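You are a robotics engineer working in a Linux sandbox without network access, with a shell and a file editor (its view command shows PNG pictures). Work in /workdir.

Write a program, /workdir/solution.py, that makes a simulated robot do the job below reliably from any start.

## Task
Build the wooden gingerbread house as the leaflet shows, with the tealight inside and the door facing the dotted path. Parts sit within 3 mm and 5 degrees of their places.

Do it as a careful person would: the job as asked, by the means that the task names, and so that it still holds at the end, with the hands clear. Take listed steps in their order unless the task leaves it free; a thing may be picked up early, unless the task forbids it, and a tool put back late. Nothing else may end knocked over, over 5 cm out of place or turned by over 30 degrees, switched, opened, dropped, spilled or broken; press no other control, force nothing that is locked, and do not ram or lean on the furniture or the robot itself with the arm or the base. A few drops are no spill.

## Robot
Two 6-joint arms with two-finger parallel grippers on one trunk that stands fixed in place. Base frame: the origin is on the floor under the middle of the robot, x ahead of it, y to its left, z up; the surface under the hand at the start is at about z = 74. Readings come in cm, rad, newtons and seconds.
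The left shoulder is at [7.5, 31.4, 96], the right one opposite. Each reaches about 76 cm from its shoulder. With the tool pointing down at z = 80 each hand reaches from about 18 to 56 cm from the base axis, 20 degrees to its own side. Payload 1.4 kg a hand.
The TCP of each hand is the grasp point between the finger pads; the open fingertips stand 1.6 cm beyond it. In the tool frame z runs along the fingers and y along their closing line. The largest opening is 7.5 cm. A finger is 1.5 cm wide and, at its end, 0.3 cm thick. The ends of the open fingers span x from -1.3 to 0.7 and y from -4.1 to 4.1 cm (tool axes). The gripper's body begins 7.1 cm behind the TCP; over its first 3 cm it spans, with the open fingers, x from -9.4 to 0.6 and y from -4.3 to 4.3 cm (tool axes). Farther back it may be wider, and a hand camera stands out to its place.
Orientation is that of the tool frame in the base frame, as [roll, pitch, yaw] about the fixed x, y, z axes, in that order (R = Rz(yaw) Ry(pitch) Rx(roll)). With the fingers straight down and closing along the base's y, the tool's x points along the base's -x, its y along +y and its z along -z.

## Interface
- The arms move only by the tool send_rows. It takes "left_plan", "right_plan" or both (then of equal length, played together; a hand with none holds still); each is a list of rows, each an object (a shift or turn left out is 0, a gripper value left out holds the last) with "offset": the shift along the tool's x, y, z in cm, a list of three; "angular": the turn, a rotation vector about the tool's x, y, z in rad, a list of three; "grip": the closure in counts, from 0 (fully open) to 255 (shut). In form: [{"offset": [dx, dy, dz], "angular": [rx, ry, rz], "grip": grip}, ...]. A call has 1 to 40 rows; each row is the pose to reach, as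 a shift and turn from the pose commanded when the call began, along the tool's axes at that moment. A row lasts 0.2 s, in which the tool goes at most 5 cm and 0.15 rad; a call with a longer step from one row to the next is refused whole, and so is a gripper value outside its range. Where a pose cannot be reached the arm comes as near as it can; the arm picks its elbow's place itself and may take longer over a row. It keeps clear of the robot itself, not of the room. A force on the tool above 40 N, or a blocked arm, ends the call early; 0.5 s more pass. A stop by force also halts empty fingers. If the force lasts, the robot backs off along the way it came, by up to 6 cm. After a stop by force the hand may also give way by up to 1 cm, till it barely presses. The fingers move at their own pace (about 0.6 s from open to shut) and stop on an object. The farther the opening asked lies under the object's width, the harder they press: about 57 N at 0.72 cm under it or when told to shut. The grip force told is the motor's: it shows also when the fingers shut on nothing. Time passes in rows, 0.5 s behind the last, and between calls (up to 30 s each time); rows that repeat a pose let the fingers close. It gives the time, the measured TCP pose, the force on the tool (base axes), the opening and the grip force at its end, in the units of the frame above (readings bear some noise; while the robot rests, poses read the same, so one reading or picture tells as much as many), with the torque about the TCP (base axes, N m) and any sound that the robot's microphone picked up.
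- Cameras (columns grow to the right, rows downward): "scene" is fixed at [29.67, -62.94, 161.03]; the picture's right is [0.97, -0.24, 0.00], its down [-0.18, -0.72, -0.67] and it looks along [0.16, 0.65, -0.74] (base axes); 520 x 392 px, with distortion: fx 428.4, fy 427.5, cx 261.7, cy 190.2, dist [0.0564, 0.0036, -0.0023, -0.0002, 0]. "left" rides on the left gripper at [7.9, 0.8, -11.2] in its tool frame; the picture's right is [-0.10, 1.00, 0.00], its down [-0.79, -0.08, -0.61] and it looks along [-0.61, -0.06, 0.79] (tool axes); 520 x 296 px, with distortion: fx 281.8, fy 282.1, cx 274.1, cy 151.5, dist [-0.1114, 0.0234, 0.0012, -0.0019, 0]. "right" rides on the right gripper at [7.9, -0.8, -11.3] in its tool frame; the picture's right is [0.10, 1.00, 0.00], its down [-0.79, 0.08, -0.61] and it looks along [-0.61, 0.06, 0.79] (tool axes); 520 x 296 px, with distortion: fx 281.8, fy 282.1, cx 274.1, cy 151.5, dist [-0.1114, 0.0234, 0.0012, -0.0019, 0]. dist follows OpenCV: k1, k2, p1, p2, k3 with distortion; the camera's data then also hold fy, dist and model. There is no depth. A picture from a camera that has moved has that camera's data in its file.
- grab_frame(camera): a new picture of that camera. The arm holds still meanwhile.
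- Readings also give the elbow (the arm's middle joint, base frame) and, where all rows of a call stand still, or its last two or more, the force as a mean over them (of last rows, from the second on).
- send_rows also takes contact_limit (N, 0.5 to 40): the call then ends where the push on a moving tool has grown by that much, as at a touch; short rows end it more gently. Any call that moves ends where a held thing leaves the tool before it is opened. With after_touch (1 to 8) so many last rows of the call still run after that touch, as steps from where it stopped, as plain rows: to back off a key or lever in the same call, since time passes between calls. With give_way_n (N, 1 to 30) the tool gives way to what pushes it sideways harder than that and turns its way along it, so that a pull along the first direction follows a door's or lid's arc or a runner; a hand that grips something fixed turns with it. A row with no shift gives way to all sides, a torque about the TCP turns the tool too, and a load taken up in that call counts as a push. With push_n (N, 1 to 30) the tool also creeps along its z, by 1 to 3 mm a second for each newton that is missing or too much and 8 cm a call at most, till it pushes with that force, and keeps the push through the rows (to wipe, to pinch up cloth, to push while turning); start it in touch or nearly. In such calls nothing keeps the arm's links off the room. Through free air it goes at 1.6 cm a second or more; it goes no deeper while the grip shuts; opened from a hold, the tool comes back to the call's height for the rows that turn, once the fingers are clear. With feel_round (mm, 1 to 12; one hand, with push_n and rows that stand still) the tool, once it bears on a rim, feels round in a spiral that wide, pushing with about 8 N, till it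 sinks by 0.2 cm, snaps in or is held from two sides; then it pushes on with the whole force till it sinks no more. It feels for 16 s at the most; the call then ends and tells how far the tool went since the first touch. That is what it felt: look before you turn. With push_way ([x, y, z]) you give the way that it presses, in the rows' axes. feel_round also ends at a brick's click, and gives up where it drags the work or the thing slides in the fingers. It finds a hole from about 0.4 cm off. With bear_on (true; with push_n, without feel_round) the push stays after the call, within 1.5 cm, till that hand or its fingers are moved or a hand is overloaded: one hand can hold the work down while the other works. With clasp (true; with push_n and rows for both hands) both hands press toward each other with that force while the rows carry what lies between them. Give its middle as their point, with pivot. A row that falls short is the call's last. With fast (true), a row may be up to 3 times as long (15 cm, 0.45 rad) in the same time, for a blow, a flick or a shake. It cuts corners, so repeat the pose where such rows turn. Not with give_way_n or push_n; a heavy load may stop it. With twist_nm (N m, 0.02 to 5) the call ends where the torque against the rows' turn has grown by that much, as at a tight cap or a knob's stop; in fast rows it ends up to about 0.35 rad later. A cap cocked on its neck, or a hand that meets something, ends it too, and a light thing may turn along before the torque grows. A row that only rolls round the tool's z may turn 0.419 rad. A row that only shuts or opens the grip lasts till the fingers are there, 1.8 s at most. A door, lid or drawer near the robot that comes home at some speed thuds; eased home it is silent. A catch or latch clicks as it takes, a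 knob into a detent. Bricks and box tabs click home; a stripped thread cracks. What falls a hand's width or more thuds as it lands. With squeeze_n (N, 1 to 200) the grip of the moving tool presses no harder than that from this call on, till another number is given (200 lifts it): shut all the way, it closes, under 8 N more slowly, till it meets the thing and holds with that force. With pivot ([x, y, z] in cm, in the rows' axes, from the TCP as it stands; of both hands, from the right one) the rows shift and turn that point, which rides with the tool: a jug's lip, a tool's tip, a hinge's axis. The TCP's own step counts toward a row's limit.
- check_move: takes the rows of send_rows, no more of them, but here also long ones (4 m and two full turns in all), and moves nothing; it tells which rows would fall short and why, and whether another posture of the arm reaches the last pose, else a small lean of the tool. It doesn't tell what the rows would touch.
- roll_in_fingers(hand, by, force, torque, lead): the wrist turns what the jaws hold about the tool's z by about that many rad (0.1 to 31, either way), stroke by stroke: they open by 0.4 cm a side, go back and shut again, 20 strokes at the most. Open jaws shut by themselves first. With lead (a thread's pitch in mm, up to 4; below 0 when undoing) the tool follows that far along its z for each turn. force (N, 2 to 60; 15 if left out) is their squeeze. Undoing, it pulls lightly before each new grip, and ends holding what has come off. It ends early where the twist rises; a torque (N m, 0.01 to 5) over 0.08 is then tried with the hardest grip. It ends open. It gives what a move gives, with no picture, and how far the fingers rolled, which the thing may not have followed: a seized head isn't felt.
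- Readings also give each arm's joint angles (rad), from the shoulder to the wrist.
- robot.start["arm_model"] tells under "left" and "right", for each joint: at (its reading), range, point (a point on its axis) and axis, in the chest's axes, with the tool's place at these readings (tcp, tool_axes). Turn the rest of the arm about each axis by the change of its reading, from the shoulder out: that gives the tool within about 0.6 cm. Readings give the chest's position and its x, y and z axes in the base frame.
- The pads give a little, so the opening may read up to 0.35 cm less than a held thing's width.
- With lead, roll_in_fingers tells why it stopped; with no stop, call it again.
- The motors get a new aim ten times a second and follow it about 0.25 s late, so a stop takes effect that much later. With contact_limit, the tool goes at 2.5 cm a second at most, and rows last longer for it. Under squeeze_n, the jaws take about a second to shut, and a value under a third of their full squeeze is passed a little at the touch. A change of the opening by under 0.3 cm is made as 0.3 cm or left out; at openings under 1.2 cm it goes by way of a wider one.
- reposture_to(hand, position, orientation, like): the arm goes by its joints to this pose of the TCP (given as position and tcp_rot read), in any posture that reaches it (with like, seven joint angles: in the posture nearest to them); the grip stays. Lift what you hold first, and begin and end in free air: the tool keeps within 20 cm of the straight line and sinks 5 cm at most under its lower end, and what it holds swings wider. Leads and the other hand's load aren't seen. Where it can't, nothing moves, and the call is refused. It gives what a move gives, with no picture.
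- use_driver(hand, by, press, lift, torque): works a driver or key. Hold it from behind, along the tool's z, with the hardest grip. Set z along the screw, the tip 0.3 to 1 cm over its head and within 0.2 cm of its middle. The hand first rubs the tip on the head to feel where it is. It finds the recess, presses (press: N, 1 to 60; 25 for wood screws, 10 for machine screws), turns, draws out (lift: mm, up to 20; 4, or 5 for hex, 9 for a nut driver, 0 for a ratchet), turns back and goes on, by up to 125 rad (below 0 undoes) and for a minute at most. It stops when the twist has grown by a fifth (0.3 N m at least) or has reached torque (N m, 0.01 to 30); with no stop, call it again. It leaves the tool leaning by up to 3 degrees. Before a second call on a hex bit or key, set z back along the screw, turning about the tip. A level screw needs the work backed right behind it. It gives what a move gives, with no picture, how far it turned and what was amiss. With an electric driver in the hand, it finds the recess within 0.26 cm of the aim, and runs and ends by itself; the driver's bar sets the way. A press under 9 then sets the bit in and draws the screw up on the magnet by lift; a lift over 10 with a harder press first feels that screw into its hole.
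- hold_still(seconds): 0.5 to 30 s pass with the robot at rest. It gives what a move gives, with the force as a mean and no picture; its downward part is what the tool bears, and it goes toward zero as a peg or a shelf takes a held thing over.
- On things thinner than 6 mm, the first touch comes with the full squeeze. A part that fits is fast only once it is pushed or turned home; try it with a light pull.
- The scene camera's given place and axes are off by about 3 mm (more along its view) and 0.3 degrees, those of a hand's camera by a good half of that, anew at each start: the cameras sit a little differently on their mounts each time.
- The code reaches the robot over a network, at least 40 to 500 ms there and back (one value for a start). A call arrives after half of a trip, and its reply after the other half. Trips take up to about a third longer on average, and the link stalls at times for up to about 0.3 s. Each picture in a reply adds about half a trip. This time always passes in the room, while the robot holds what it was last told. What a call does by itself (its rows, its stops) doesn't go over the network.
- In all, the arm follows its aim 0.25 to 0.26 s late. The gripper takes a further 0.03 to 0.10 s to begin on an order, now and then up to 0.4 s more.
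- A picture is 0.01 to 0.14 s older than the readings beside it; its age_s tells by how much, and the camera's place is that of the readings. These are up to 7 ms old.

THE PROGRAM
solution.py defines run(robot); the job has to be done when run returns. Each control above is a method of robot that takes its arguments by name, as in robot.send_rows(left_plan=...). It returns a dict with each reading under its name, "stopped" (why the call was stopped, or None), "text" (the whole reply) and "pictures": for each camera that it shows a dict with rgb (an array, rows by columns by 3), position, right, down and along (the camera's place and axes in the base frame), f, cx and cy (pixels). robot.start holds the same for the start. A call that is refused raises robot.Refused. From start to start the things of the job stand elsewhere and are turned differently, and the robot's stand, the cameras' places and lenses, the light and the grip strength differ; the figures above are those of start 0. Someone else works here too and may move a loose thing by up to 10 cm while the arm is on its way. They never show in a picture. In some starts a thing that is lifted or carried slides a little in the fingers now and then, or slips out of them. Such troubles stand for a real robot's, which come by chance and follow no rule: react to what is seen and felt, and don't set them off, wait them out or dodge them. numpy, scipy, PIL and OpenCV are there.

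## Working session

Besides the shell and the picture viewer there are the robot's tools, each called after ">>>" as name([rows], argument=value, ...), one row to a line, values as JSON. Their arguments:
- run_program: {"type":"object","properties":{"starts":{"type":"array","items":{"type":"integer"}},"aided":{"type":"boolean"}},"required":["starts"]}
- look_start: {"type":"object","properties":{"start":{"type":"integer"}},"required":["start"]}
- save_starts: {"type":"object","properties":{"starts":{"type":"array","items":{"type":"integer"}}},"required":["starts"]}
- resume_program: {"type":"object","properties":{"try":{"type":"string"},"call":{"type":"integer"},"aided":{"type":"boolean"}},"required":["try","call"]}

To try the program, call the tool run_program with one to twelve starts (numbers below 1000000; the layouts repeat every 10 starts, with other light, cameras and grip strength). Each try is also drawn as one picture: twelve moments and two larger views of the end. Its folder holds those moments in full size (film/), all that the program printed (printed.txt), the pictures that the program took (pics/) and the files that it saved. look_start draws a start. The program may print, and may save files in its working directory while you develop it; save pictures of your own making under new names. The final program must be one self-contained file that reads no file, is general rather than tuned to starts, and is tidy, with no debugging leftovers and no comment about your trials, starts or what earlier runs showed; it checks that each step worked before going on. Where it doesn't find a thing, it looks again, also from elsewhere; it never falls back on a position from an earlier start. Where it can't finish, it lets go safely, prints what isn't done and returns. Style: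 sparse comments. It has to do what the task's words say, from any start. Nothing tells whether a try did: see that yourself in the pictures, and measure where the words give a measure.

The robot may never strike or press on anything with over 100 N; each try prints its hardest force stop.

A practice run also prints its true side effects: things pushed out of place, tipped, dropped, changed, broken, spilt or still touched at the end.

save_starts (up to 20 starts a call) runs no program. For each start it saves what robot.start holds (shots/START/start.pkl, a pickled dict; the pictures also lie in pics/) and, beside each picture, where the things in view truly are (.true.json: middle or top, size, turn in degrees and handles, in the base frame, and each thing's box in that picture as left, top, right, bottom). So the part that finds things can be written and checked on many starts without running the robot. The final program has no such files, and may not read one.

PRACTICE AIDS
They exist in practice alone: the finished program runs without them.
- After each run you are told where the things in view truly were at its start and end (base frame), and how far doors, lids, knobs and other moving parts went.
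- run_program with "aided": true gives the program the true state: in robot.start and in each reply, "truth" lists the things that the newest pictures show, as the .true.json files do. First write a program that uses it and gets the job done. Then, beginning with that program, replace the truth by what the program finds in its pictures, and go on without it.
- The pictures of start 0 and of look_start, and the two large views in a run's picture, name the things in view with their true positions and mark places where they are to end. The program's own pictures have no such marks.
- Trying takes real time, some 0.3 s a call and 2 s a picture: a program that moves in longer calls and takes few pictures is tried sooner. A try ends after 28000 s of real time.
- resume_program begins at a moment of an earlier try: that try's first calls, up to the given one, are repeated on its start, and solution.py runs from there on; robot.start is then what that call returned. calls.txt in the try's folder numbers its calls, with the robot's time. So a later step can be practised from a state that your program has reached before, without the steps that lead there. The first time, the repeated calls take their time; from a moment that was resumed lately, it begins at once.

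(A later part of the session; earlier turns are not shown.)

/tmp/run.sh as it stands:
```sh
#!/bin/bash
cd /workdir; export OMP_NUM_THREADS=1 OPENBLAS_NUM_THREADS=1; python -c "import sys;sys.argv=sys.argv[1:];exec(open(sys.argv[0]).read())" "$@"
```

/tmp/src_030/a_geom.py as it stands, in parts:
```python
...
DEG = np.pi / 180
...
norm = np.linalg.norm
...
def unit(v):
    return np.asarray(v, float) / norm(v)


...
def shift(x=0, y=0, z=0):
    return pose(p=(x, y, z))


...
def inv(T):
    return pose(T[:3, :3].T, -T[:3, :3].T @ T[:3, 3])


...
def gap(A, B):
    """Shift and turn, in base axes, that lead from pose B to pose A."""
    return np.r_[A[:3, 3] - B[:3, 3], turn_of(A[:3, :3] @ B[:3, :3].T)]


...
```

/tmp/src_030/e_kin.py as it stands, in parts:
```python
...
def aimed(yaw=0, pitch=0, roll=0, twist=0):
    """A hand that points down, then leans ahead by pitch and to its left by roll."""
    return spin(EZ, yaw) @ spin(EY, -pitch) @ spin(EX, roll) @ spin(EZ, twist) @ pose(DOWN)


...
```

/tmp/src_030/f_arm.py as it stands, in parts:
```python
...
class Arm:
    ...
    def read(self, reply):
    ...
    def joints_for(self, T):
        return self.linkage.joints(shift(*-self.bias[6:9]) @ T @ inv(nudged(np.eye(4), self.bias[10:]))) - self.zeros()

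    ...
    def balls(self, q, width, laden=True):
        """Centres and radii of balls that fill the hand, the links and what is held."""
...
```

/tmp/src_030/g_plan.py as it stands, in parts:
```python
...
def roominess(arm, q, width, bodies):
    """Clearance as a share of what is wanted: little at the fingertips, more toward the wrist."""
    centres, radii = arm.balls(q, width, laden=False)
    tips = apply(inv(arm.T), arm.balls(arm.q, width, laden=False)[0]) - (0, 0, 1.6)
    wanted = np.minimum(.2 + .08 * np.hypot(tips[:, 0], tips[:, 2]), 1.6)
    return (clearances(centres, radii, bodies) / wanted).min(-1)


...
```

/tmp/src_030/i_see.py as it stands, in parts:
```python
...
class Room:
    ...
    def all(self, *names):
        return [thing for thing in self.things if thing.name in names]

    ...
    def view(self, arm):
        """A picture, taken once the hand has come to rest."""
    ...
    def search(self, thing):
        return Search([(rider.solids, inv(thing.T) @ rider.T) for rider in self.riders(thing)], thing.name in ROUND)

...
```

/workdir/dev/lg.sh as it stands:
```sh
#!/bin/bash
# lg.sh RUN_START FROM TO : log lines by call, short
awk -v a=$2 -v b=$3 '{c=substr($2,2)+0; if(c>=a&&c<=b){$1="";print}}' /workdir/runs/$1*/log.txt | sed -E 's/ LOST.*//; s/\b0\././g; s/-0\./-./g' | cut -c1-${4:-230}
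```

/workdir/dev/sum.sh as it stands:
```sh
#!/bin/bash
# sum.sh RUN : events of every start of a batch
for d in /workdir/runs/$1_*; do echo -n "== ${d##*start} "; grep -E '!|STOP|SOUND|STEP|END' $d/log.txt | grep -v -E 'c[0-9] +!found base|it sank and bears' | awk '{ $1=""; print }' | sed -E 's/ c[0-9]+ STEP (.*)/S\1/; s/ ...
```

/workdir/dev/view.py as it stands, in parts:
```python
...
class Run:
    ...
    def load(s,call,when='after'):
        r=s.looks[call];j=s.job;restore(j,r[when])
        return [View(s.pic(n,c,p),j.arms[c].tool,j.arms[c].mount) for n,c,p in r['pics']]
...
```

>>> run_program(starts=[190,191,192,193,194,195,196,197,198,199])

```text
start 190: the program ran to its end; ended at 1549 s after 709 calls; force stops 0; side effects: none; picture: runs/030_start190/film.png
truly, at the start (base frame, cm): snowy house base middle [57.7, 2.3, 77.8], turned -84.0 degrees; door gable middle [59.1, 37.8, 81.0], turned -82.0 degrees; window gable middle [60.6, 26.3, 81.0], turned -82.0 degrees; side wall middle [54.3, 37.2, 77.9], turned -82.0 degrees; side wall middle [55.8, 25.7, 77.9], turned -82.0 degrees; roof panel middle [51.6, -17.4, 75.2], turned -88.0 degrees; roof panel middle [51.2, -29.5, 75.2], turned -91.0 degrees; ridge bar middle [67.7, -18.0, 75.2], turned -12.0 degrees; chimney middle [62.7, -34.8, 75.6], turned -100.0 degrees; battery tealight middle [42.5, 11.2, 75.8], turned -111.0 degrees; wooden fir middle [36.4, 19.5, 77.1], turned -61.0 degrees; wooden fir middle [44.5, 29.1, 77.1], turned -108.0 degrees; striped lamp post middle [49.1, 35.8, 77.1], turned -84.0 degrees
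truly, at the end (base frame, cm): snowy house base middle [57.7, 2.3, 77.8], turned -84.0 degrees; door gable middle [55.5, 2.0, 81.8], turned -84.0 degrees; side wall middle [60.9, -1.9, 78.7], turned 6.0 degrees; side wall middle [60.0, 7.1, 78.7], turned 6.0 degrees; roof panel middle [60.1, 6.9, 84.2], turned 96.0 degrees; roof panel middle [60.8, -1.8, 84.2], turned -84.0 degrees; ridge bar middle [60.4, 2.5, 87.6], turned 95.0 degrees; chimney middle [60.5, 2.5, 89.1], turned -14.0 degrees; wooden fir middle [51.3, -5.5, 78.7], turned -57.0 degrees; wooden fir middle [49.8, 8.6, 78.7], turned -180.0 degrees; striped lamp post middle [49.2, 4.4, 78.7], turned 119.0 degrees

start 191: the program ran to its end; ended at 1159 s after 562 calls; force stops 0; side effects: none; picture: runs/030_start191/film.png
truly, at the start (base frame, cm): snowy house base middle [52.3, 2.9, 77.8], turned -96.0 degrees; door gable middle [58.1, 33.5, 81.0], turned -90.0 degrees; window gable middle [58.0, 21.9, 81.0], turned -90.0 degrees; side wall middle [53.3, 33.5, 77.9], turned -90.0 degrees; side wall middle [53.2, 21.9, 77.9], turned -90.0 degrees; roof panel middle [50.8, -14.8, 75.2], turned -93.0 degrees; roof panel middle [42.7, -31.0, 75.2], turned -110.0 degrees; ridge bar middle [63.0, -18.6, 75.2], turned 3.0 degrees; chimney middle [56.5, -30.3, 75.6], turned -103.0 degrees; battery tealight middle [36.0, 15.1, 75.8], turned -97.0 degrees; wooden fir middle [39.0, 21.1, 77.1], turned -107.0 degrees; wooden fir middle [36.9, 30.1, 77.1], turned -119.0 degrees; striped lamp post middle [47.2, 35.9, 77.1], turned -85.0 degrees; slotted wall holder middle [55.7, 27.7, 75.1], turned -90.0 degrees
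truly, at the end (base frame, cm): snowy house base middle [52.3, 2.9, 77.8], turned -96.0 degrees; door gable middle [50.1, 3.2, 81.8], turned -97.0 degrees; side wall middle [55.5, 7.0, 78.7], turned -7.0 degrees; roof panel middle [55.6, 6.9, 84.2], turned 83.0 degrees; roof panel middle [54.5, -1.8, 84.2], turned -97.0 degrees; ridge bar middle [55.2, 2.6, 87.6], turned 84.0 degrees; wooden fir middle [46.0, 10.8, 78.7], turned -69.0 degrees; wooden fir middle [44.4, -3.4, 78.7], turned -18.0 degrees; striped lamp post middle [44.4, 6.8, 78.7], turned -99.0 degrees

start 192: the program ran to its end; ended at 1121 s after 438 calls; force stops 0; side effects: none; picture: runs/030_start192/film.png
truly, at the start (base frame, cm): snowy house base middle [49.2, 2.3, 77.8], turned -100.0 degrees; door gable middle [59.1, 33.8, 81.0], turned -80.0 degrees; window gable middle [61.2, 22.4, 81.0], turned -80.0 degrees; side wall middle [54.4, 33.0, 77.9], turned -80.0 degrees; side wall middle [56.5, 21.6, 77.9], turned -80.0 degrees; roof panel middle [45.3, -15.3, 75.2], turned -91.0 degrees; roof panel middle [45.9, -31.0, 75.2], turned -79.0 degrees; ridge bar middle [59.2, -18.1, 75.2], turned -22.0 degrees; chimney middle [71.6, -30.7, 75.6], turned -102.0 degrees; battery tealight middle [47.0, 17.5, 75.8], turned -90.0 degrees; wooden fir middle [43.5, 23.9, 77.1], turned -68.0 degrees; wooden fir middle [43.1, 30.4, 77.1], turned -84.0 degrees; striped lamp post middle [47.7, 36.3, 77.1], turned -67.0 degrees
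truly, at the end (base frame, cm): snowy house base middle [49.2, 2.3, 77.8], turned -100.0 degrees; door gable middle [47.1, 2.7, 81.8], turned -100.0 degrees; window gable middle [56.9, 1.0, 81.8], turned -100.0 degrees; side wall middle [52.7, 6.2, 78.7], turned -10.0 degrees; roof panel middle [52.8, 6.1, 84.2], turned 80.0 degrees; roof panel middle [51.1, -2.5, 84.2], turned -100.0 degrees; ridge bar middle [52.1, 1.9, 87.6], turned 79.0 degrees; chimney middle [78.5, -32.6, 75.6], turned -100.0 degrees; wooden fir middle [43.5, 23.9, 77.1], turned -68.0 degrees; wooden fir middle [43.1, 30.4, 77.1], turned -84.0 degrees; striped lamp post middle [47.7, 36.3, 77.1], turned -67.0 degrees
Stopped: no hand reaches both the chimney and its place. Not in place: chimney, lamp post, fir, fir

start 193: the program ran to its end; ended at 1247 s after 622 calls; force stops 0; side effects: none; picture: runs/030_start193/film.png
truly, at the start (base frame, cm): snowy house base middle [50.6, 2.1, 77.8], turned -86.0 degrees; door gable middle [63.8, 31.9, 81.0], turned -93.0 degrees; window gable middle [63.2, 20.3, 81.0], turned -93.0 degrees; side wall middle [59.0, 32.2, 77.9], turned -93.0 degrees; side wall middle [58.4, 20.6, 77.9], turned -93.0 degrees; roof panel middle [47.4, -16.3, 75.2], turned -84.0 degrees; roof panel middle [47.0, -31.9, 75.2], turned -81.0 degrees; ridge bar middle [67.1, -14.1, 75.2], turned 16.0 degrees; chimney middle [57.7, -33.7, 75.6], turned -82.0 degrees; battery tealight middle [35.6, 12.3, 75.8], turned -95.0 degrees; wooden fir middle [37.5, 22.6, 77.1], turned -112.0 degrees; wooden fir middle [36.4, 29.9, 77.1], turned -114.0 degrees; striped lamp post middle [49.9, 39.3, 77.1], turned -108.0 degrees; slotted wall holder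 middle [61.1, 26.2, 75.1], turned -93.0 degrees
truly, at the end (base frame, cm): snowy house base middle [50.6, 2.1, 77.8], turned -86.0 degrees; door gable middle [48.3, 2.0, 81.8], turned -86.0 degrees; side wall middle [53.0, 6.8, 78.7], turned -176.0 degrees; side wall middle [53.7, -2.1, 78.7], turned 4.0 degrees; roof panel middle [53.0, 6.7, 84.2], turned 94.0 degrees; roof panel middle [53.6, -2.0, 84.2], turned -86.0 degrees; ridge bar middle [53.5, 2.5, 87.6], turned 94.0 degrees; chimney middle [53.5, 2.5, 89.1], turned 33.0 degrees; wooden fir middle [44.0, -5.5, 78.7], turned -135.0 degrees; wooden fir middle [42.9, 8.7, 78.7], turned -91.0 degrees; striped lamp post middle [42.1, 4.5, 78.7], turned 63.0 degrees

start 194: the program ran to its end; ended at 1376 s after 657 calls; force stops 0; side effects: none; picture: runs/030_start194/film.png
truly, at the start (base frame, cm): snowy house base middle [57.1, 3.1, 77.8], turned -85.0 degrees; door gable middle [59.7, 34.1, 81.0], turned -80.0 degrees; window gable middle [61.8, 22.7, 81.0], turned -80.0 degrees; side wall middle [55.0, 33.3, 77.9], turned -80.0 degrees; side wall middle [57.1, 21.9, 77.9], turned -80.0 degrees; roof panel middle [44.4, -17.3, 75.2], turned -93.0 degrees; roof panel middle [45.6, -31.8, 75.2], turned -70.0 degrees; ridge bar middle [65.2, -17.5, 75.2], turned -15.0 degrees; chimney middle [73.3, -18.6, 75.6], turned -84.0 degrees; battery tealight middle [44.4, 18.9, 75.8], turned -110.0 degrees; wooden fir middle [35.1, 18.6, 77.1], turned -126.0 degrees; wooden fir middle [38.4, 26.6, 77.1], turned -71.0 degrees; striped lamp post middle [48.2, 41.4, 77.1], turned -101.0 degrees; slotted wall holder middle [58.4, 28.0, 75.1], turned -80.0 degrees
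truly, at the end (base frame, cm): snowy house base middle [57.1, 3.1, 77.8], turned -85.0 degrees; door gable middle [54.9, 2.9, 81.8], turned -85.0 degrees; side wall middle [60.3, -1.2, 78.7], turned 5.0 degrees; side wall middle [59.5, 7.8, 78.7], turned 5.0 degrees; roof panel middle [59.6, 7.7, 84.2], turned 95.0 degrees; roof panel middle [60.3, -1.0, 84.2], turned -85.0 degrees; ridge bar middle [59.7, 3.3, 87.6], turned -85.0 degrees; chimney middle [59.7, 3.3, 89.1], turned -54.0 degrees; wooden fir middle [50.6, -4.6, 78.7], turned -170.0 degrees; wooden fir middle [49.4, 9.5, 78.7], turned -169.0 degrees; striped lamp post middle [48.7, 5.3, 78.7], turned -31.0 degrees

start 195: the program ran to its end; ended at 1184 s after 553 calls; force stops 0; side effects: none; picture: runs/030_start195/film.png
truly, at the start (base frame, cm): snowy house base middle [50.4, 3.5, 77.8], turned -92.0 degrees; door gable middle [63.1, 33.5, 81.0], turned -82.0 degrees; window gable middle [64.7, 22.0, 81.0], turned -82.0 degrees; side wall middle [58.3, 32.9, 77.9], turned -82.0 degrees; side wall middle [59.9, 21.4, 77.9], turned -82.0 degrees; roof panel middle [44.0, -14.6, 75.2], turned -89.0 degrees; roof panel middle [40.3, -27.1, 75.2], turned -87.0 degrees; ridge bar middle [61.5, -17.3, 75.2], turned -38.0 degrees; chimney middle [65.0, -33.6, 75.6], turned -63.0 degrees; battery tealight middle [45.2, 17.7, 75.8], turned -84.0 degrees; wooden fir middle [49.0, 23.5, 77.1], turned -59.0 degrees; wooden fir middle [35.5, 26.7, 77.1], turned -113.0 degrees; striped lamp post middle [47.9, 28.9, 77.1], turned -69.0 degrees; slotted wall holder middle [61.5, 27.4, 75.1], turned -82.0 degrees
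truly, at the end (base frame, cm): snowy house base middle [50.4, 3.5, 77.8], turned -92.0 degrees; door gable middle [48.1, 3.6, 81.8], turned -92.0 degrees; window gable middle [58.1, 3.2, 81.8], turned -92.0 degrees; side wall middle [53.2, 7.9, 78.7], turned -2.0 degrees; roof panel middle [53.2, 7.8, 84.2], turned 88.0 degrees; roof panel middle [53.0, -1.0, 84.2], turned -92.0 degrees; ridge bar middle [53.1, 3.4, 87.6], turned -92.0 degrees; chimney middle [53.1, 3.4, 89.1], turned -18.0 degrees; wooden fir middle [43.4, 10.8, 78.7], turned -17.0 degrees; wooden fir middle [43.0, -3.4, 78.7], turned 5.0 degrees; striped lamp post middle [42.2, 6.7, 78.7], turned -73.0 degrees

start 196: the program ran to its end; ended at 1228 s after 627 calls; force stops 0; side effects: none; picture: runs/030_start196/film.png
truly, at the start (base frame, cm): snowy house base middle [54.8, 3.3, 77.8], turned -90.0 degrees; door gable middle [60.4, 34.4, 81.0], turned -85.0 degrees; window gable middle [61.4, 22.9, 81.0], turned -85.0 degrees; side wall middle [55.6, 34.0, 77.9], turned -85.0 degrees; side wall middle [56.6, 22.4, 77.9], turned -85.0 degrees; roof panel middle [45.7, -15.5, 75.2], turned -71.0 degrees; roof panel middle [43.4, -29.5, 75.2], turned -99.0 degrees; ridge bar middle [63.4, -20.0, 75.2], turned 12.0 degrees; chimney middle [73.3, -25.9, 75.6], turned -58.0 degrees; battery tealight middle [38.3, 11.2, 75.8], turned -59.0 degrees; wooden fir middle [40.2, 19.3, 77.1], turned -96.0 degrees; wooden fir middle [40.5, 32.8, 77.1], turned -110.0 degrees; striped lamp post middle [47.3, 29.3, 77.1], turned -117.0 degrees
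truly, at the end (base frame, cm): snowy house base middle [54.8, 3.2, 77.8], turned -90.0 degrees; door gable middle [52.6, 3.3, 81.8], turned -91.0 degrees; window gable middle [62.6, 3.2, 81.8], turned -90.0 degrees; side wall middle [57.6, 7.7, 78.7], turned -1.0 degrees; roof panel middle [57.5, 7.6, 84.2], turned 89.0 degrees; roof panel middle [57.6, -1.1, 84.2], turned -91.0 degrees; ridge bar middle [57.4, 3.2, 87.6], turned 89.0 degrees; chimney middle [57.4, 3.2, 89.1], turned -13.0 degrees; wooden fir middle [47.6, -3.8, 78.7], turned -109.0 degrees; wooden fir middle [47.7, 10.4, 78.7], turned 147.0 degrees; striped lamp post middle [46.6, 6.3, 78.7], turned -41.0 degrees

start 197: the program ran to its end; ended at 1538 s after 626 calls; force stops 0; side effects: none; picture: runs/030_start197/film.png
truly, at the start (base frame, cm): snowy house base middle [49.0, 0.3, 77.8], turned -91.0 degrees; door gable middle [60.8, 30.7, 81.0], turned -98.0 degrees; window gable middle [59.2, 19.3, 81.0], turned -98.0 degrees; side wall middle [56.0, 31.4, 77.9], turned -98.0 degrees; side wall middle [54.5, 19.9, 77.9], turned -98.0 degrees; roof panel middle [47.8, -17.0, 75.2], turned -95.0 degrees; roof panel middle [44.9, -29.8, 75.2], turned -95.0 degrees; ridge bar middle [63.0, -18.6, 75.2], turned -14.0 degrees; chimney middle [71.7, -29.1, 75.6], turned -73.0 degrees; battery tealight middle [45.5, 14.9, 75.8], turned -112.0 degrees; wooden fir middle [40.4, 22.2, 77.1], turned -53.0 degrees; wooden fir middle [47.6, 25.4, 77.1], turned -65.0 degrees; striped lamp post middle [37.5, 28.2, 77.1], turned -89.0 degrees
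truly, at the end (base frame, cm): snowy house base middle [49.1, 0.4, 77.8], turned -91.0 degrees; door gable middle [46.8, 0.4, 81.8], turned -91.0 degrees; window gable middle [56.8, 0.2, 81.8], turned -91.0 degrees; side wall middle [51.7, -4.2, 78.7], turned 178.0 degrees; side wall middle [51.9, 4.8, 78.7], turned -2.0 degrees; roof panel middle [51.9, 4.7, 84.2], turned 89.0 degrees; roof panel middle [51.8, -4.1, 84.2], turned -91.0 degrees; ridge bar middle [51.7, 0.2, 87.6], turned -91.0 degrees; chimney middle [51.7, 0.1, 89.1], turned -5.0 degrees; wooden fir middle [41.8, -6.6, 78.7], turned 18.0 degrees; wooden fir middle [42.1, 7.6, 78.7], turned -86.0 degrees; striped lamp post middle [40.9, 3.5, 78.7], turned -6.0 degrees

start 198: the program ran to its end; ended at 1261 s after 614 calls; force stops 0; side effects: none; picture: runs/030_start198/film.png
truly, at the start (base frame, cm): snowy house base middle [49.3, 12.8, 77.8], turned -85.0 degrees; door gable middle [60.4, 43.9, 81.0], turned -68.0 degrees; window gable middle [64.8, 33.2, 81.0], turned -68.0 degrees; side wall middle [55.9, 42.1, 77.9], turned -68.0 degrees; side wall middle [60.4, 31.4, 77.9], turned -68.0 degrees; roof panel middle [46.3, -7.2, 75.2], turned -85.0 degrees; roof panel middle [50.1, -22.0, 75.2], turned -72.0 degrees; ridge bar middle [63.3, -6.4, 75.2], turned -13.0 degrees; chimney middle [64.5, -19.8, 75.6], turned -93.0 degrees; battery tealight middle [48.0, 29.2, 75.8], turned -120.0 degrees; wooden fir middle [39.5, 27.4, 77.1], turned -95.0 degrees; wooden fir middle [42.4, 38.7, 77.1], turned -58.0 degrees; striped lamp post middle [47.7, 42.5, 77.1], turned -54.0 degrees
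truly, at the end (base frame, cm): snowy house base middle [49.3, 12.8, 77.8], turned -85.0 degrees; door gable middle [47.1, 12.5, 81.8], turned -85.0 degrees; window gable middle [57.1, 13.4, 81.8], turned -85.0 degrees; side wall middle [51.6, 17.5, 78.7], turned 4.0 degrees; roof panel middle [52.3, 8.6, 84.2], turned -85.0 degrees; roof panel middle [51.6, 17.3, 84.2], turned 95.0 degrees; ridge bar middle [52.0, 12.8, 87.6], turned -85.0 degrees; chimney middle [52.0, 12.8, 89.1], turned -38.0 degrees; wooden fir middle [42.7, 5.1, 78.7], turned -12.0 degrees; wooden fir middle [41.6, 19.3, 78.7], turned -122.0 degrees; striped lamp post middle [40.8, 15.1, 78.7], turned -12.0 degrees

start 199: the program ran to its end; ended at 1217 s after 558 calls; force stops 0; side effects: none; picture: runs/030_start199/film.png
truly, at the start (base frame, cm): snowy house base middle [57.6, 2.3, 77.8], turned -100.0 degrees; door gable middle [61.1, 33.4, 81.0], turned -102.0 degrees; window gable middle [58.7, 22.1, 81.0], turned -102.0 degrees; side wall middle [56.4, 34.4, 77.9], turned -102.0 degrees; side wall middle [54.0, 23.1, 77.9], turned -102.0 degrees; roof panel middle [50.4, -16.6, 75.2], turned -100.0 degrees; roof panel middle [42.3, -30.3, 75.2], turned -89.0 degrees; ridge bar middle [61.8, -18.5, 75.2], turned -10.0 degrees; chimney middle [54.3, -30.1, 75.6], turned -79.0 degrees; battery tealight middle [43.1, 18.4, 75.8], turned -104.0 degrees; wooden fir middle [40.3, 24.7, 77.1], turned -83.0 degrees; wooden fir middle [42.0, 29.9, 77.1], turned -93.0 degrees; striped lamp post middle [46.1, 34.9, 77.1], turned -123.0 degrees; slotted wall holder middle [57.5, 28.2, 75.1], turned -102.0 degrees
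truly, at the end (base frame, cm): snowy house base middle [57.6, 2.3, 77.8], turned -100.0 degrees; door gable middle [55.4, 2.7, 81.8], turned -100.0 degrees; window gable middle [65.3, 1.0, 81.8], turned -100.0 degrees; side wall middle [61.1, 6.2, 78.7], turned 170.0 degrees; side wall middle [59.5, -2.6, 78.7], turned 170.0 degrees; roof panel middle [61.1, 6.1, 84.2], turned 80.0 degrees; roof panel middle [59.6, -2.5, 84.2], turned -100.0 degrees; ridge bar middle [60.3, 1.9, 87.6], turned 80.0 degrees; chimney middle [60.3, 1.8, 89.1], turned -118.0 degrees; wooden fir middle [51.8, 10.5, 78.7], turned -51.0 degrees; wooden fir middle [49.4, -3.4, 78.7], turned -4.0 degrees; striped lamp post middle [50.0, 6.7, 78.7], turned -83.0 degrees
```

```bash
cd /workdir && bash dev/sum.sh 030; bash dev/lg.sh 030_start192 410 440 190 | head -50; grep -E 'sits' runs/030_start191/log.txt | tail -5
```

```text
== 190 S-1; c501 gone ridge bar 0 306; c501 found ridge bar; c501 T:the ridge bar has moved;S8; c709 END;
== 191 S-1; c562 END;
== 192 S-1; c435 gone chimney 3 225; c435 found chimney; c435 T:the chimney has moved; c436 T:no hand reaches both the chimney and its place; c438 END;
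== 193 S-1; c295 gone roof panel 55 283; c295 T:the roof panel has moved; c298 found roof panel;S6; c622 END;
== 194 S-1; c657 END;
== 195 S-1; c553 END;
== 196 S-1; c10 found base;S0; c27 gone tealight 1 143; c27 found tealight; c27 T:the tealight has moved;S1; c111 gone holder 0 0;S2; c124 found holder;S3; c627 END;
== 197 S-1; c287 gone roof panel 140 313; c287 found roof panel; c287 T:the roof panel has moved;S6; c626 END;
== 198 S-1; c22 gone fir 0 80; c53 slip [-0.04 -0.21 0.11 1.4 0.3 -0.1] 99 -> 124;S1; c60 found fir;S2; c614 END;
== 199 S-1; c77 slip [-0.37 -0.04 -0.04 -0.2 -0.6 0.9] 140 -> 164;S2; c558 END;
 c414 look r+l ba:321/324 ho:179/179 ro:147/155 ro:282/294 ri:254/382 do:343/350 | l[-.03 .03 -.03 .0 -.1 -.0] r[.04 .00 .01 .0 .1 .0] | held[.00 -.00 -.01 .0 .0 .1]
 c414 part [-.01 -.01 1.84 -.6 .0 .1]
 c414 align [.02 -.05 -.01 -.6 .0 .1] ok
 c414 sink
 c415 dip [ . 15.] -> [ . 11. . 2. . .] F [-4.9, -2.1, -1.4]
 c417 look r+l ba:325/329 ho:152/152 ro:170/190 ro:282/301 ri:269/391 do:332/338 | l[-.02 .01 -.03 -.0 -.0 -.0] r[-.00 -.01 .02 .0 -.0 -.0] | held[-.01 .00 -.00 .0 .1 -.0]
 c417 part [.02 -.08 1.23 -1.2 -.3 .2]
 c418 slide [-1.08 .02 -.94 -1.0 .3 .7] -> [-.28 -.03 -.04 .0 -.5 .2] F [4.0, 1.1, .8] w .85
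 c420 look r+l ba:320/324 ho:137/137 ro:285/318 ro:140/151 ri:307/404 do:324/339 | l[-.00 .01 -.04 .0 -.1 -.0] r[-.01 -.05 -.00 -.0 -.0 -.0] | held[.02 .00 .01 .0 .5 .0]
 c420 part [-.13 .08 .04 -.3 .9 -.2]
 c420 sunk
 c421 jaws right 2.56 -> 2.53 .0
 c422 slide [.00 .00 3.50 .0 .0 .0] -> [-.03 .01 .24 -.2 -.1 .0] F [6.8, 1.6, .6] w 2.53
 c426 look r+l ba:317/321 ho:131/132 ro:203/215 ro:147/158 ri:372/428 do:329/334 | l[.11 -.02 .07 -.1 .2 .1] r[.02 -.03 -.02 -.0 .0 -.0]
 c426 sits [-.15 .13 .05 .1 .9 -.5] ok
 c426 built ro[.07 -.05 .03 .1 -.4 .2] ro[.12 .01 .10 .0 -.5 -.1] ri[-.15 .13 .05 .1 .9 -.5] play [np.float64(.5), .2]
 c426 STEP 8
 c426 PICK right chimney [ 71.5 -31.05 74. ] tool z [ .77 .02 -.64]
 c427 jaws right 4.18 -> 4.14 .0
 c428 travel right 1 to [ 59.7 -39.1 83.03] qerr [ 0 -7 5 -5 -3 -2]
 c429 look r ch:127/130 | r[-.05 -.02 -.06 -.0 -.2 .0]
 c430 travel right 1 to [ 65.21 -31.06 81.06] qerr [-1 5 -3 2 -7 3]
 c431 look r ch:192/192 | r[.15 .00 .02 -.0 .2 .0]
 c432 slide [.31 .12 -3.39 -.4 .3 .3] -> [.07 .16 -.10 -.3 .1 -.1] F [-2.9, .4, -.3] w 4.14
 c435 !gone chimney 3 225
 c435 !found chimney [ 71.56 -31.06] -> [ 78.47 -32.73] -92.5
 c435 look r ch:121/136 | r[-.01 -.00 -.01 .0 -.0 -.0]
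 c435 !TROUBLE the chimney has moved
 c436 slide [-.28 -.14 3.28 .0 -.2 -2.8] -> [-.00 .10 .06 -.3 .0 -.0] F [3.0, .1, -.6] w 4.14
 c436 RELAY -inf
 c436 !TROUBLE no hand reaches both the chimney and its place
 c436 RELAY -inf
 c436 !TROUBLE no hand reaches both the chimney and its place
 c436 RELAY -inf
 c436 !TROUBLE no hand reaches both the chimney and its place
 c436 RELAY -inf
 c436 !TROUBLE no hand reaches both the chimney and its place
 c436 RELAY -inf
 c436 !TROUBLE no hand reaches both the chimney and its place
 c436 RELAY -inf
 c436 !TROUBLE no hand reaches both the chimney and its place
 c437 travel left 1 to [ 25.13 48.97 101.94] qerr [ 1 -3 3 -1 -6 2]
 c438 travel right 1 to [ 25.06 -48.91 102.24] qerr [ 4 -7 -2 7 2 4]
 c438 END
  724 c406      sits [-0.04 0.04 0.05 0.1 0.8 0.2] ok
  764 c442      sits [-0.04 0.17 0.09 0.1 0.1 -0.2] ok
  827 c484      sits [-0.00 0.00 -0.01 -0.1 0.3 0.2] ok
  876 c527      sits [0.05 -0.00 0.05 -1.0 -0.7 -0.2] ok
  921 c560      sits [0.00 0.05 0.04 0.0 0.2 0.2] ok
```

```bash
cd /workdir && cat > /tmp/t.py <<'E'
exec(open('dev/view.py').read().split("if __name__")[0])
np.set_printoptions(precision=2,suppress=True,linewidth=200)
r=Run('030_start192');j=r.job;r.load(435);a=j.arms['right'];ch=j.all('chimney')[0]
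print(ch.T[:3,3],a.linkage.range,a.linkage.links,a.linkage.hand,a.linkage.foot,a.bias[:9])
f=a.linkage.links[:,2]+1j*a.linkage.links[:,0];print('straight q2',-np.angle(f[2]/f[1])+np.pi/2)
for low in (1.3,1.8,2.3):
  for pitch in (45,50,55,60,65,70):
    h=low+.25*np.cos(pitch*DEG)+.4*np.sin(pitch*DEG)
    row=[]
    for x in (74,76,77,78,78.5,79,80,81):
        T=shift(x,-32.7,74+h)@aimed(0,pitch)@shift(-.15,0,-1.35);q=a.joints_for(T);row.append(q[2])
    T=shift(74,-32.7,74+h)@aimed(0,pitch)@shift(-.15,0,-1.35);q=a.joints_for(T)
    c,rad=a.balls(q,4.2);room=c[:,2]-74-rad
    print(low,pitch,np.array(row),'table %.1f'%room.min(),'rm %.2f'%roominess(a,q,4.2,[]),q)
E
/tmp/run.sh /tmp/t.py; /tmp/run.sh dev/view.py 030_start192 431,435 k=1
```

```text
[ 78.47 -32.73  74.  ] [[-2.58  3.02]
 [-1.54  2.06]
 [ 0.03  3.05]
 [-1.54  1.54]
 [ 0.03  3.11]
 [-2.06  2.06]] [[ 2.    0.    4.09]
 [-0.   -0.   26.4 ]
 [24.5   0.    6.  ]
 [ 0.01  0.   -7.39]] [ 4.4  -0.   16.63] [  6.01 -30.    91.92] [-0.01  0.    0.01 -0.02 -0.03  0.05 -0.38 -0.33  0.15]
straight q2 0.24003738708040134
1.3 45 [nan nan nan nan nan nan nan nan] table nan rm nan [-0.03   nan   nan   nan  1.57 -0.08]
1.3 50 [0.75  nan  nan  nan  nan  nan  nan  nan] table 1.4 rm 1.51 [-0.03  1.33  0.75  0.2   1.57 -0.08]
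1.3 55 [0.95 0.68 0.46  nan  nan  nan  nan  nan] table 0.9 rm 0.60 [-0.03  1.26  0.95 -0.03  1.57 -0.07]
1.3 60 [1.09 0.89 0.75 0.57 0.43  nan  nan  nan] table -0.5 rm -0.33 [-0.03  1.23  1.09 -0.22  1.57 -0.07]
1.3 65 [1.2  1.02 0.91 0.78 0.71 0.62  nan  nan] table -1.9 rm -1.26 [-0.03  1.22  1.2  -0.41  1.56 -0.07]
1.3 70 [1.27 1.11 1.01 0.91 0.84 0.78 0.61  nan] table -3.2 rm -2.18 [-0.03  1.23  1.27 -0.58  1.56 -0.06]
1.8 45 [nan nan nan nan nan nan nan nan] table nan rm nan [-0.03   nan   nan   nan  1.57 -0.08]
1.8 50 [0.75  nan  nan  nan  nan  nan  nan  nan] table 1.9 rm 1.56 [-0.03  1.32  0.75  0.21  1.57 -0.08]
1.8 55 [0.95 0.69 0.46  nan  nan  nan  nan  nan] table 1.4 rm 0.93 [-0.03  1.25  0.95 -0.02  1.57 -0.07]
1.8 60 [1.1  0.89 0.76 0.58 0.45  nan  nan  nan] table 0.0 rm 0.00 [-0.03  1.22  1.1  -0.22  1.57 -0.07]
1.8 65 [1.2  1.02 0.92 0.79 0.72 0.63 0.3   nan] table -1.4 rm -0.92 [-0.03  1.21  1.2  -0.4   1.56 -0.07]
1.8 70 [1.28 1.11 1.02 0.91 0.85 0.79 0.63 0.29] table -2.7 rm -1.84 [-0.03  1.22  1.28 -0.57  1.56 -0.06]
2.3 45 [nan nan nan nan nan nan nan nan] table nan rm nan [-0.03   nan   nan   nan  1.57 -0.08]
2.3 50 [0.75  nan  nan  nan  nan  nan  nan  nan] table 2.4 rm 1.56 [-0.03  1.31  0.75  0.22  1.57 -0.08]
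2.3 55 [0.96 0.69 0.47  nan  nan  nan  nan  nan] table 1.9 rm 1.27 [-0.03  1.24  0.96 -0.01  1.57 -0.07]
2.3 60 [1.1  0.89 0.76 0.59 0.46  nan  nan  nan] table 0.5 rm 0.34 [-0.03  1.2   1.1  -0.21  1.57 -0.07]
2.3 65 [1.21 1.03 0.92 0.8  0.72 0.64 0.34  nan] table -0.9 rm -0.59 [-0.03  1.19  1.21 -0.39  1.56 -0.07]
2.3 70 [1.28 1.12 1.03 0.92 0.86 0.8  0.64 0.35] table -2.2 rm -1.51 [-0.03  1.2   1.28 -0.56  1.56 -0.06]
```

View /tmp/v.png

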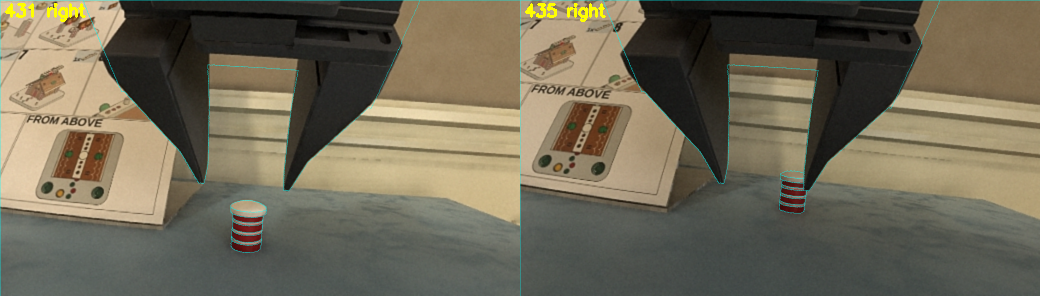

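```bash
cd /workdir && cat > /tmp/t.py <<'E'
import glob,re,numpy as np
for d in sorted(glob.glob('runs/0[123]*_start*')):
    try: L=open(d+'/log.txt').read().splitlines()
    except: continue
    for l in L:
        m=re.search(r'c(\d+) +!found (.*?) \[(.*?)\] -> \[(.*?)\]',l)
        if m and int(m[1])>12:
            a,b=[np.array(x.split(),float) for x in (m[3],m[4])];dd=np.linalg.norm(a-b)
            if dd>1.5: print(d[5:],m[1],m[2],a.round(1),b.round(1),'d %.1f'%dd,'dir %4.0f'%np.degrees(np.arctan2(*(b-a)[::-1])))
E
python /tmp/t.py
```

```text
019_start131 290 roof panel [ 39.9 -13.8] [ 45.8 -14.3] d 6.0 dir   -5
020_start144 300 roof panel [ 45.7 -32. ] [ 37.2 -31. ] d 8.6 dir  173
020_start149 431 roof panel [ 41.9 -30.4] [ 33.7 -33.7] d 8.9 dir -158
026_start151 580 fir [37.2 29.9] [29.8 35.2] d 9.1 dir  144
027_start160 332 roof panel [ 35.9 -11.8] [35.8 -2.9] d 8.9 dir   91
027_start163 132 holder [60.6 26.2] [58.2 23.8] d 3.5 dir -136
027_start165 261 roof panel [ 46.8 -15.2] [ 46.  -19.9] d 4.7 dir  -99
027_start165 282 roof panel [ 45.5 -19.8] [ 47.2 -21.4] d 2.3 dir  -42
027_start168 443 chimney [ 65.6 -19.1] [ 58.7 -12.5] d 9.5 dir  137
028_start173 156 holder [60.4 26.1] [58.7 25.5] d 1.8 dir -160
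028_start174 345 roof panel [43.9 -0.6] [40.7 -3.8] d 4.5 dir -135
030_start190 501 ridge bar [ 36.1 -20. ] [ 44.1 -18.2] d 8.3 dir   12
030_start192 435 chimney [ 71.6 -31.1] [ 78.5 -32.7] d 7.1 dir  -14
030_start193 298 roof panel [ 47.5 -16.8] [ 56.1 -15.7] d 8.7 dir    7
030_start196 27 tealight [38.5 11.2] [34.8  7.3] d 5.3 dir -133
030_start197 287 roof panel [ 44.8 -29.9] [ 37.7 -29.5] d 7.0 dir  176
030_start198 60 fir [42.7 38.8] [39.4 45.4] d 7.4 dir  117
```

```bash
cd /workdir && cat > /tmp/t.py <<'E'
exec(open('dev/view.py').read().split("if __name__")[0])
np.set_printoptions(precision=1,suppress=True,linewidth=200)
for d in sorted(glob.glob('runs/02[6789]_start*')+glob.glob('runs/030_start*')):
    r=Run(os.path.basename(d));out=[];last=None;first=None
    for rec in r.recs:
        if rec['kind']=='look' and rec['call']>14 and 1 not in rec['after']['lost']:
            s=rec['after'];T=inv(s['things'][0]['T'])@s['things'][1]['T']
            if first is None: first=last=T
            if s['things'][1]['edges']>100 and s['things'][0]['edges']>100:
                g=gap(T,last)
                if norm(g[:2])>.7 or abs(g[5])>3*DEG: out.append('c%d %.1f %.0f'%(rec['call'],norm(g[:2]),g[5]/DEG))
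                last=T
    g=gap(last,first)
    if out or norm(g[:2])>.7: print(d[5:],'total %.1f %.0f'%(norm(g[:2]),g[5]/DEG),out)
E
/tmp/run.sh /tmp/t.py; bash dev/lg.sh 027_start163 108 133 200 | head -40
```

```text
026_start158 total 0.1 -179 ['c494 0.2 -180']
027_start163 total 3.9 -3 ['c132 3.7 -4']
028_start173 total 2.5 -1 ['c156 2.0 -1']
028_start179 total 1.1 2 ['c258 1.0 1']
030_start193 total 0.8 -0 []
030_start199 total 0.3 -0 ['c388 0.7 -0']
 c108 slide [-.04 -.03 3.51 .1 -.1 -.0] -> [.53 .15 .19 -.1 .6 .4] F [-5.4, 6.8, -1.4] w 2.21
 c110 look l+r ba:568/617 ho:180/201 ro:639/649 te:61/88 ri:265/273 si:328/355 wi:290/291 | l[-.12 -.06 -.03 .0 -.2 .0] r[-.02 .01 -.01 .0 -.0 .0]
 c110 sits [.02 -.01 .01 -.0 .2 -.1] ok
 c110 built te[.01 .04 .04 -.1 .2 -.0] si[.02 -.01 .01 -.0 .2 -.1] play [np.float64(.8), np.float64(.6)]
 c110 STEP 2
 c110 PICK left side wall [58.75 32.04 74.8 ] tool z [ .13 .42 -.9 ]
 c110 jaws left 2.2 -> 2.21 .0
 c111 travel left 2 to [51.82 19.68 83.67] qerr [-4 -4 -2 0 -6 -1]
 c112 look l ba:66/66 ho:285/332 la:67/70 fi:51/51 fi:76/76 si:112/112 wi:283/292 | l[.03 -.03 -.14 .3 -.2 -.1]
 c113 travel left 1 to [57.15 28.42 86.62] qerr [ 2 5 -10 8 -1 3]
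 c114 look l ho:177/204 la:130/130 si:182/211 do:315/326 wi:92/94 | l[.03 -.09 -.05 .0 .3 -.1]
 c115 slide [.27 -.27 -3.74 -.2 .4 -.7] -> [.13 .13 .07 .0 -.1 .0] F [-6.5, .3, -1.1] w 2.21
 c117 look l ho:211/226 la:147/147 si:239/273 do:314/330 wi:135/165 | l[.03 -.01 -.03 -.0 .1 .0]
 c117 align [.21 -.00 -.07 .3 -1.2 -.5] ok
 c118 slide [.21 -.00 -3.57 .3 -1.2 -.5] -> [.17 .37 .38 -.5 .2 .4] F [1.0, -.2, .0] w 2.21
 c122 look l ho:207/264 la:178/178 si:188/259 do:316/336 wi:104/135 | l[.04 .01 .01 -.1 .2 -.0]
 c122 align [-.09 -.45 .03 -5.5 .7 1.8]
 c123 slide [-.09 -.45 .03 -5.5 .7 1.8] -> [-.03 -.11 -.05 .1 -.1 .0] F [5.1, -1.0, .9] w 2.21
 c125 look l ho:216/259 la:172/172 si:261/321 do:325/339 wi:96/122 | l[.01 -.05 -.11 .1 .1 -.1]
 c125 align [.17 -.11 -.20 -.1 .9 .5]
 c127 look l ho:216/264 la:178/178 si:267/321 do:321/334 wi:87/111 | l[-.02 -.00 -.02 .0 .0 -.0]
 c127 align [-.03 -.03 -.08 -.2 1.8 .8] ok
 c128 jaws left 0 -> .51 53.5
 c129 slide [1.00 .63 2.32 .0 .0 .0] -> [.46 1.25 .81 -2.5 .2 .9] F [3.5, -1.1, -3.0] w .51
 c130 !gone holder 43 217
 c130 look l la:179/180 si:126/189 | l[.03 -.05 .02 .0 .1 -.2] | held[-.03 -.08 .13 -.7 .1 -.1]
 c130 PLACE side wall
 c130 part [7.11 24.95 .65 7.7 -9.3 -97.9]
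 c131 travel left 2 to [43.84 13.14 87.54] qerr [-2 6 -5 2 -3 -1]
 c132 !found holder [60.64 26.25] -> [58.15 23.83] -95.7
 c132 look l ba:322/339 ho:286/293 ro:48/48 si:230/246 do:321/324 wi:289/294 | l[-.08 -.00 .04 -.2 -.1 -.3] | held[.01 -.05 .02 -.7 .1 .2]
 c133 travel left 2 to [52.69 6.58 88.71] qerr [-1 -4 5 -3 1 -9]
 c133 jaws right 7.5 -> 7.5 .0
```

```bash
cd /workdir && cat > /tmp/t.py <<'E'
exec(open('dev/view.py').read().split("if __name__")[0])
np.set_printoptions(precision=3,suppress=True,linewidth=200)
for n,cs in (('027_start163',(118,123,129)),('028_start179',(96,))):
    r=Run(n)
    for rec in r.recs:
        if rec['kind']=='move' and rec['call'] in cs:
            print(n,rec['call'],'q0',rec['q0'],'want',rec['path'][-1]-rec['q0'],'got',rec['q1']-rec['q0'],'drag',rec['drag'],'sag',rec['sag'])
import re
rows=[]
for d in sorted(glob.glob('runs/02[6789]_start*')+glob.glob('runs/030_start*')):
    L=open(d+'/log.txt').read().splitlines();name=None
    for i,l in enumerate(L):
        m=re.search(r'PICK \w+ (.*?) \[',l)
        if m:name=m[1]
        if re.search(r'jaws \w+ 0 ->',l):
            m=re.search(r'slide \[(.*?)\] -> \[(.*?)\]',L[i+1])
            if m:
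                a,b=[np.array(x.split(),float)[:3] for x in m.groups()];u=unit(a)
                rows.append((name,d[5:],l.split()[1],norm(a),b@u,norm(b-(b@u)*u)))
for name in sorted(set(x[0] for x in rows)):
    R=[x for x in rows if x[0]==name];v=np.array([x[4:] for x in R])
    print(name,len(R),'short pct',np.percentile(v[:,0],[50,90,100]),'aside',np.percentile(v[:,1],[50,90,100]))
for x in sorted(rows,key=lambda x:-x[4])[:8]:print(x[:3],np.array(x[3:]))
E
/tmp/run.sh /tmp/t.py
```

```text
027_start163 118 q0 [0.059 0.909 1.093 0.974 2.019 1.634] want [-0.042  0.056  0.019 -0.09  -0.027 -0.052] got [-0.045  0.06   0.029 -0.093 -0.031 -0.056] drag [0.011 0.028 0.016 0.01  0.018 0.012] sag [ 0.    -0.    -0.001 -0.002 -0.001 -0.001]
027_start163 123 q0 [0.012 0.956 1.127 0.876 1.981 1.593] want [ 0.005 -0.113  0.237 -0.228  0.01  -0.007] got [ 0.007 -0.111  0.231 -0.225  0.01  -0.008] drag [0.01  0.03  0.012 0.009 0.017 0.01 ] sag [ 0.    -0.002 -0.003 -0.001  0.    -0.002]
027_start163 129 q0 [0.    0.843 1.356 0.646 1.955 1.557] want [ 0.    -0.038 -0.041  0.079  0.     0.   ] got [ 0.002 -0.021 -0.033  0.101 -0.002  0.003] drag [0.011 0.031 0.014 0.01  0.017 0.009] sag [ 0.    -0.002 -0.002 -0.002  0.    -0.001]
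028_start179 96 q0 [0.379 0.976 1.239 1.035 2.452 1.866] want [-0.    -0.041 -0.032  0.073 -0.     0.   ] got [ 0.    -0.032 -0.026  0.063 -0.003 -0.004] drag [0.008 0.02  0.012 0.01  0.021 0.013] sag [ 0.    -0.    -0.005  0.     0.001  0.002]
chimney 38 short pct [0.264 0.802 1.364] aside [0.11  0.296 0.678]
door gable 40 short pct [0.249 0.516 0.662] aside [0.093 0.203 0.311]
fir 74 short pct [0.105 0.295 0.705] aside [0.091 0.214 0.429]
lamp post 38 short pct [0.165 0.469 0.67 ] aside [0.134 0.322 0.37 ]
ridge bar 43 short pct [0.453 0.756 1.221] aside [0.131 0.285 0.562]
roof panel 121 short pct [0.365 0.61  1.051] aside [0.166 0.341 0.617]
side wall 92 short pct [0.273 0.611 1.201] aside [0.103 0.236 0.994]
tealight 44 short pct [0.215 0.539 0.841] aside [0.121 0.204 0.274]
window gable 40 short pct [0.221 0.526 0.751] aside [0.11  0.213 0.343]
('chimney', '026_start156', 'c440') [1.495 1.364 0.424]
('chimney', '027_start166', 'c440') [1.495 1.352 0.53 ]
('ridge bar', '028_start174', 'c421') [1.499 1.221 0.562]
('side wall', '027_start163', 'c128') [2.604 1.201 0.994]
('chimney', '028_start174', 'c475') [1.501 1.163 0.678]
('side wall', '028_start173', 'c152') [2.601 1.07  0.96 ]
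('roof panel', '027_start164', 'c329') [1.499 1.051 0.505]
('roof panel', '028_start174', 'c330') [1.503 1.015 0.517]
```

```bash
cd /workdir && /tmp/run.sh dev/view.py 027_start163 127,130 k=1.5 && cp /tmp/v.png /tmp/v1.png && bash dev/lg.sh 028_start173 134 156 200 | grep -v travel | head -24;  /tmp/run.sh dev/view.py 028_start173 151,154 k=1.5; python -c "
import cv2,numpy as np
cv2.imwrite('/tmp/v.png',np.vstack([cv2.imread('/tmp/v1.png'),cv2.imread('/tmp/v.png')]))"
```

```text
 c135 look l ho:163/202 la:124/127 si:177/213 do:310/323 wi:72/73 | l[.04 -.04 -.04 -.0 .2 -.0]
 c136 slide [.00 -.27 -3.84 -.1 .3 -1.0] -> [-.20 -.18 -.11 .3 -.1 -.2] F [-2.5, -.5, -.2] w 2.2
 c138 look l ho:214/249 la:151/151 si:250/285 do:302/324 wi:151/152 | l[.06 -.06 -.05 .0 .1 -.0]
 c138 align [.05 -.13 -.14 .2 2.2 1.0]
 c142 look l ho:206/240 la:149/153 si:249/292 do:306/327 wi:115/119 | l[.02 -.02 -.02 -.0 .0 .0]
 c142 align [-.07 .08 -.08 -.2 2.3 .2] ok
 c143 slide [-.07 .08 -3.58 -.2 2.3 .2] -> [.17 .29 .52 -.8 .3 .3] F [3.5, .1, -1.2] w 2.2
 c145 look l ho:229/279 la:183/183 si:257/312 do:316/332 wi:100/126 | l[-.05 .01 -.02 -.1 .1 .0]
 c145 align [-.06 -.40 .01 -4.4 .8 2.0]
 c146 slide [-.06 -.40 .01 -4.4 .8 2.0] -> [.04 .03 .02 .1 -.1 -.0] F [.7, .7, -.4] w 2.2
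 c147 look l ho:235/284 la:182/182 si:247/323 do:319/336 wi:95/118 | l[.02 -.00 -.04 .0 .2 -.0]
 c147 align [.13 -.10 -.05 -1.5 -.0 .4]
 c151 look l ho:222/264 la:190/190 si:248/321 do:313/333 wi:89/112 | l[-.01 -.00 -.04 .0 .1 -.0]
 c151 align [.10 -.05 -.04 -1.4 .5 1.1] ok
 c152 jaws left 0 -> .53 52.9
 c153 slide [1.05 .57 2.31 .0 .0 .0] -> [.53 1.15 .68 -2.2 .3 1.1] F [4.0, .3, -3.0] w .5
 c154 !gone holder 31 224
 c154 look l la:166/166 si:130/190 | l[-.02 -.05 -.02 .0 .1 -.1] | held[-.07 -.11 .16 -1.0 -.0 -.1]
 c154 PLACE side wall
 c154 part [6.72 24.94 .85 6.5 -8.1 -98.3]
 c156 !found holder [60.41 26.08] -> [58.67 25.46] -93.0
 c156 look l ba:310/326 ho:288/288 ro:58/59 si:256/276 do:230/234 wi:276/279 | l[-.09 .02 .03 -.3 -.2 -.4] | held[.03 -.06 .04 -.8 .4 .3]
```

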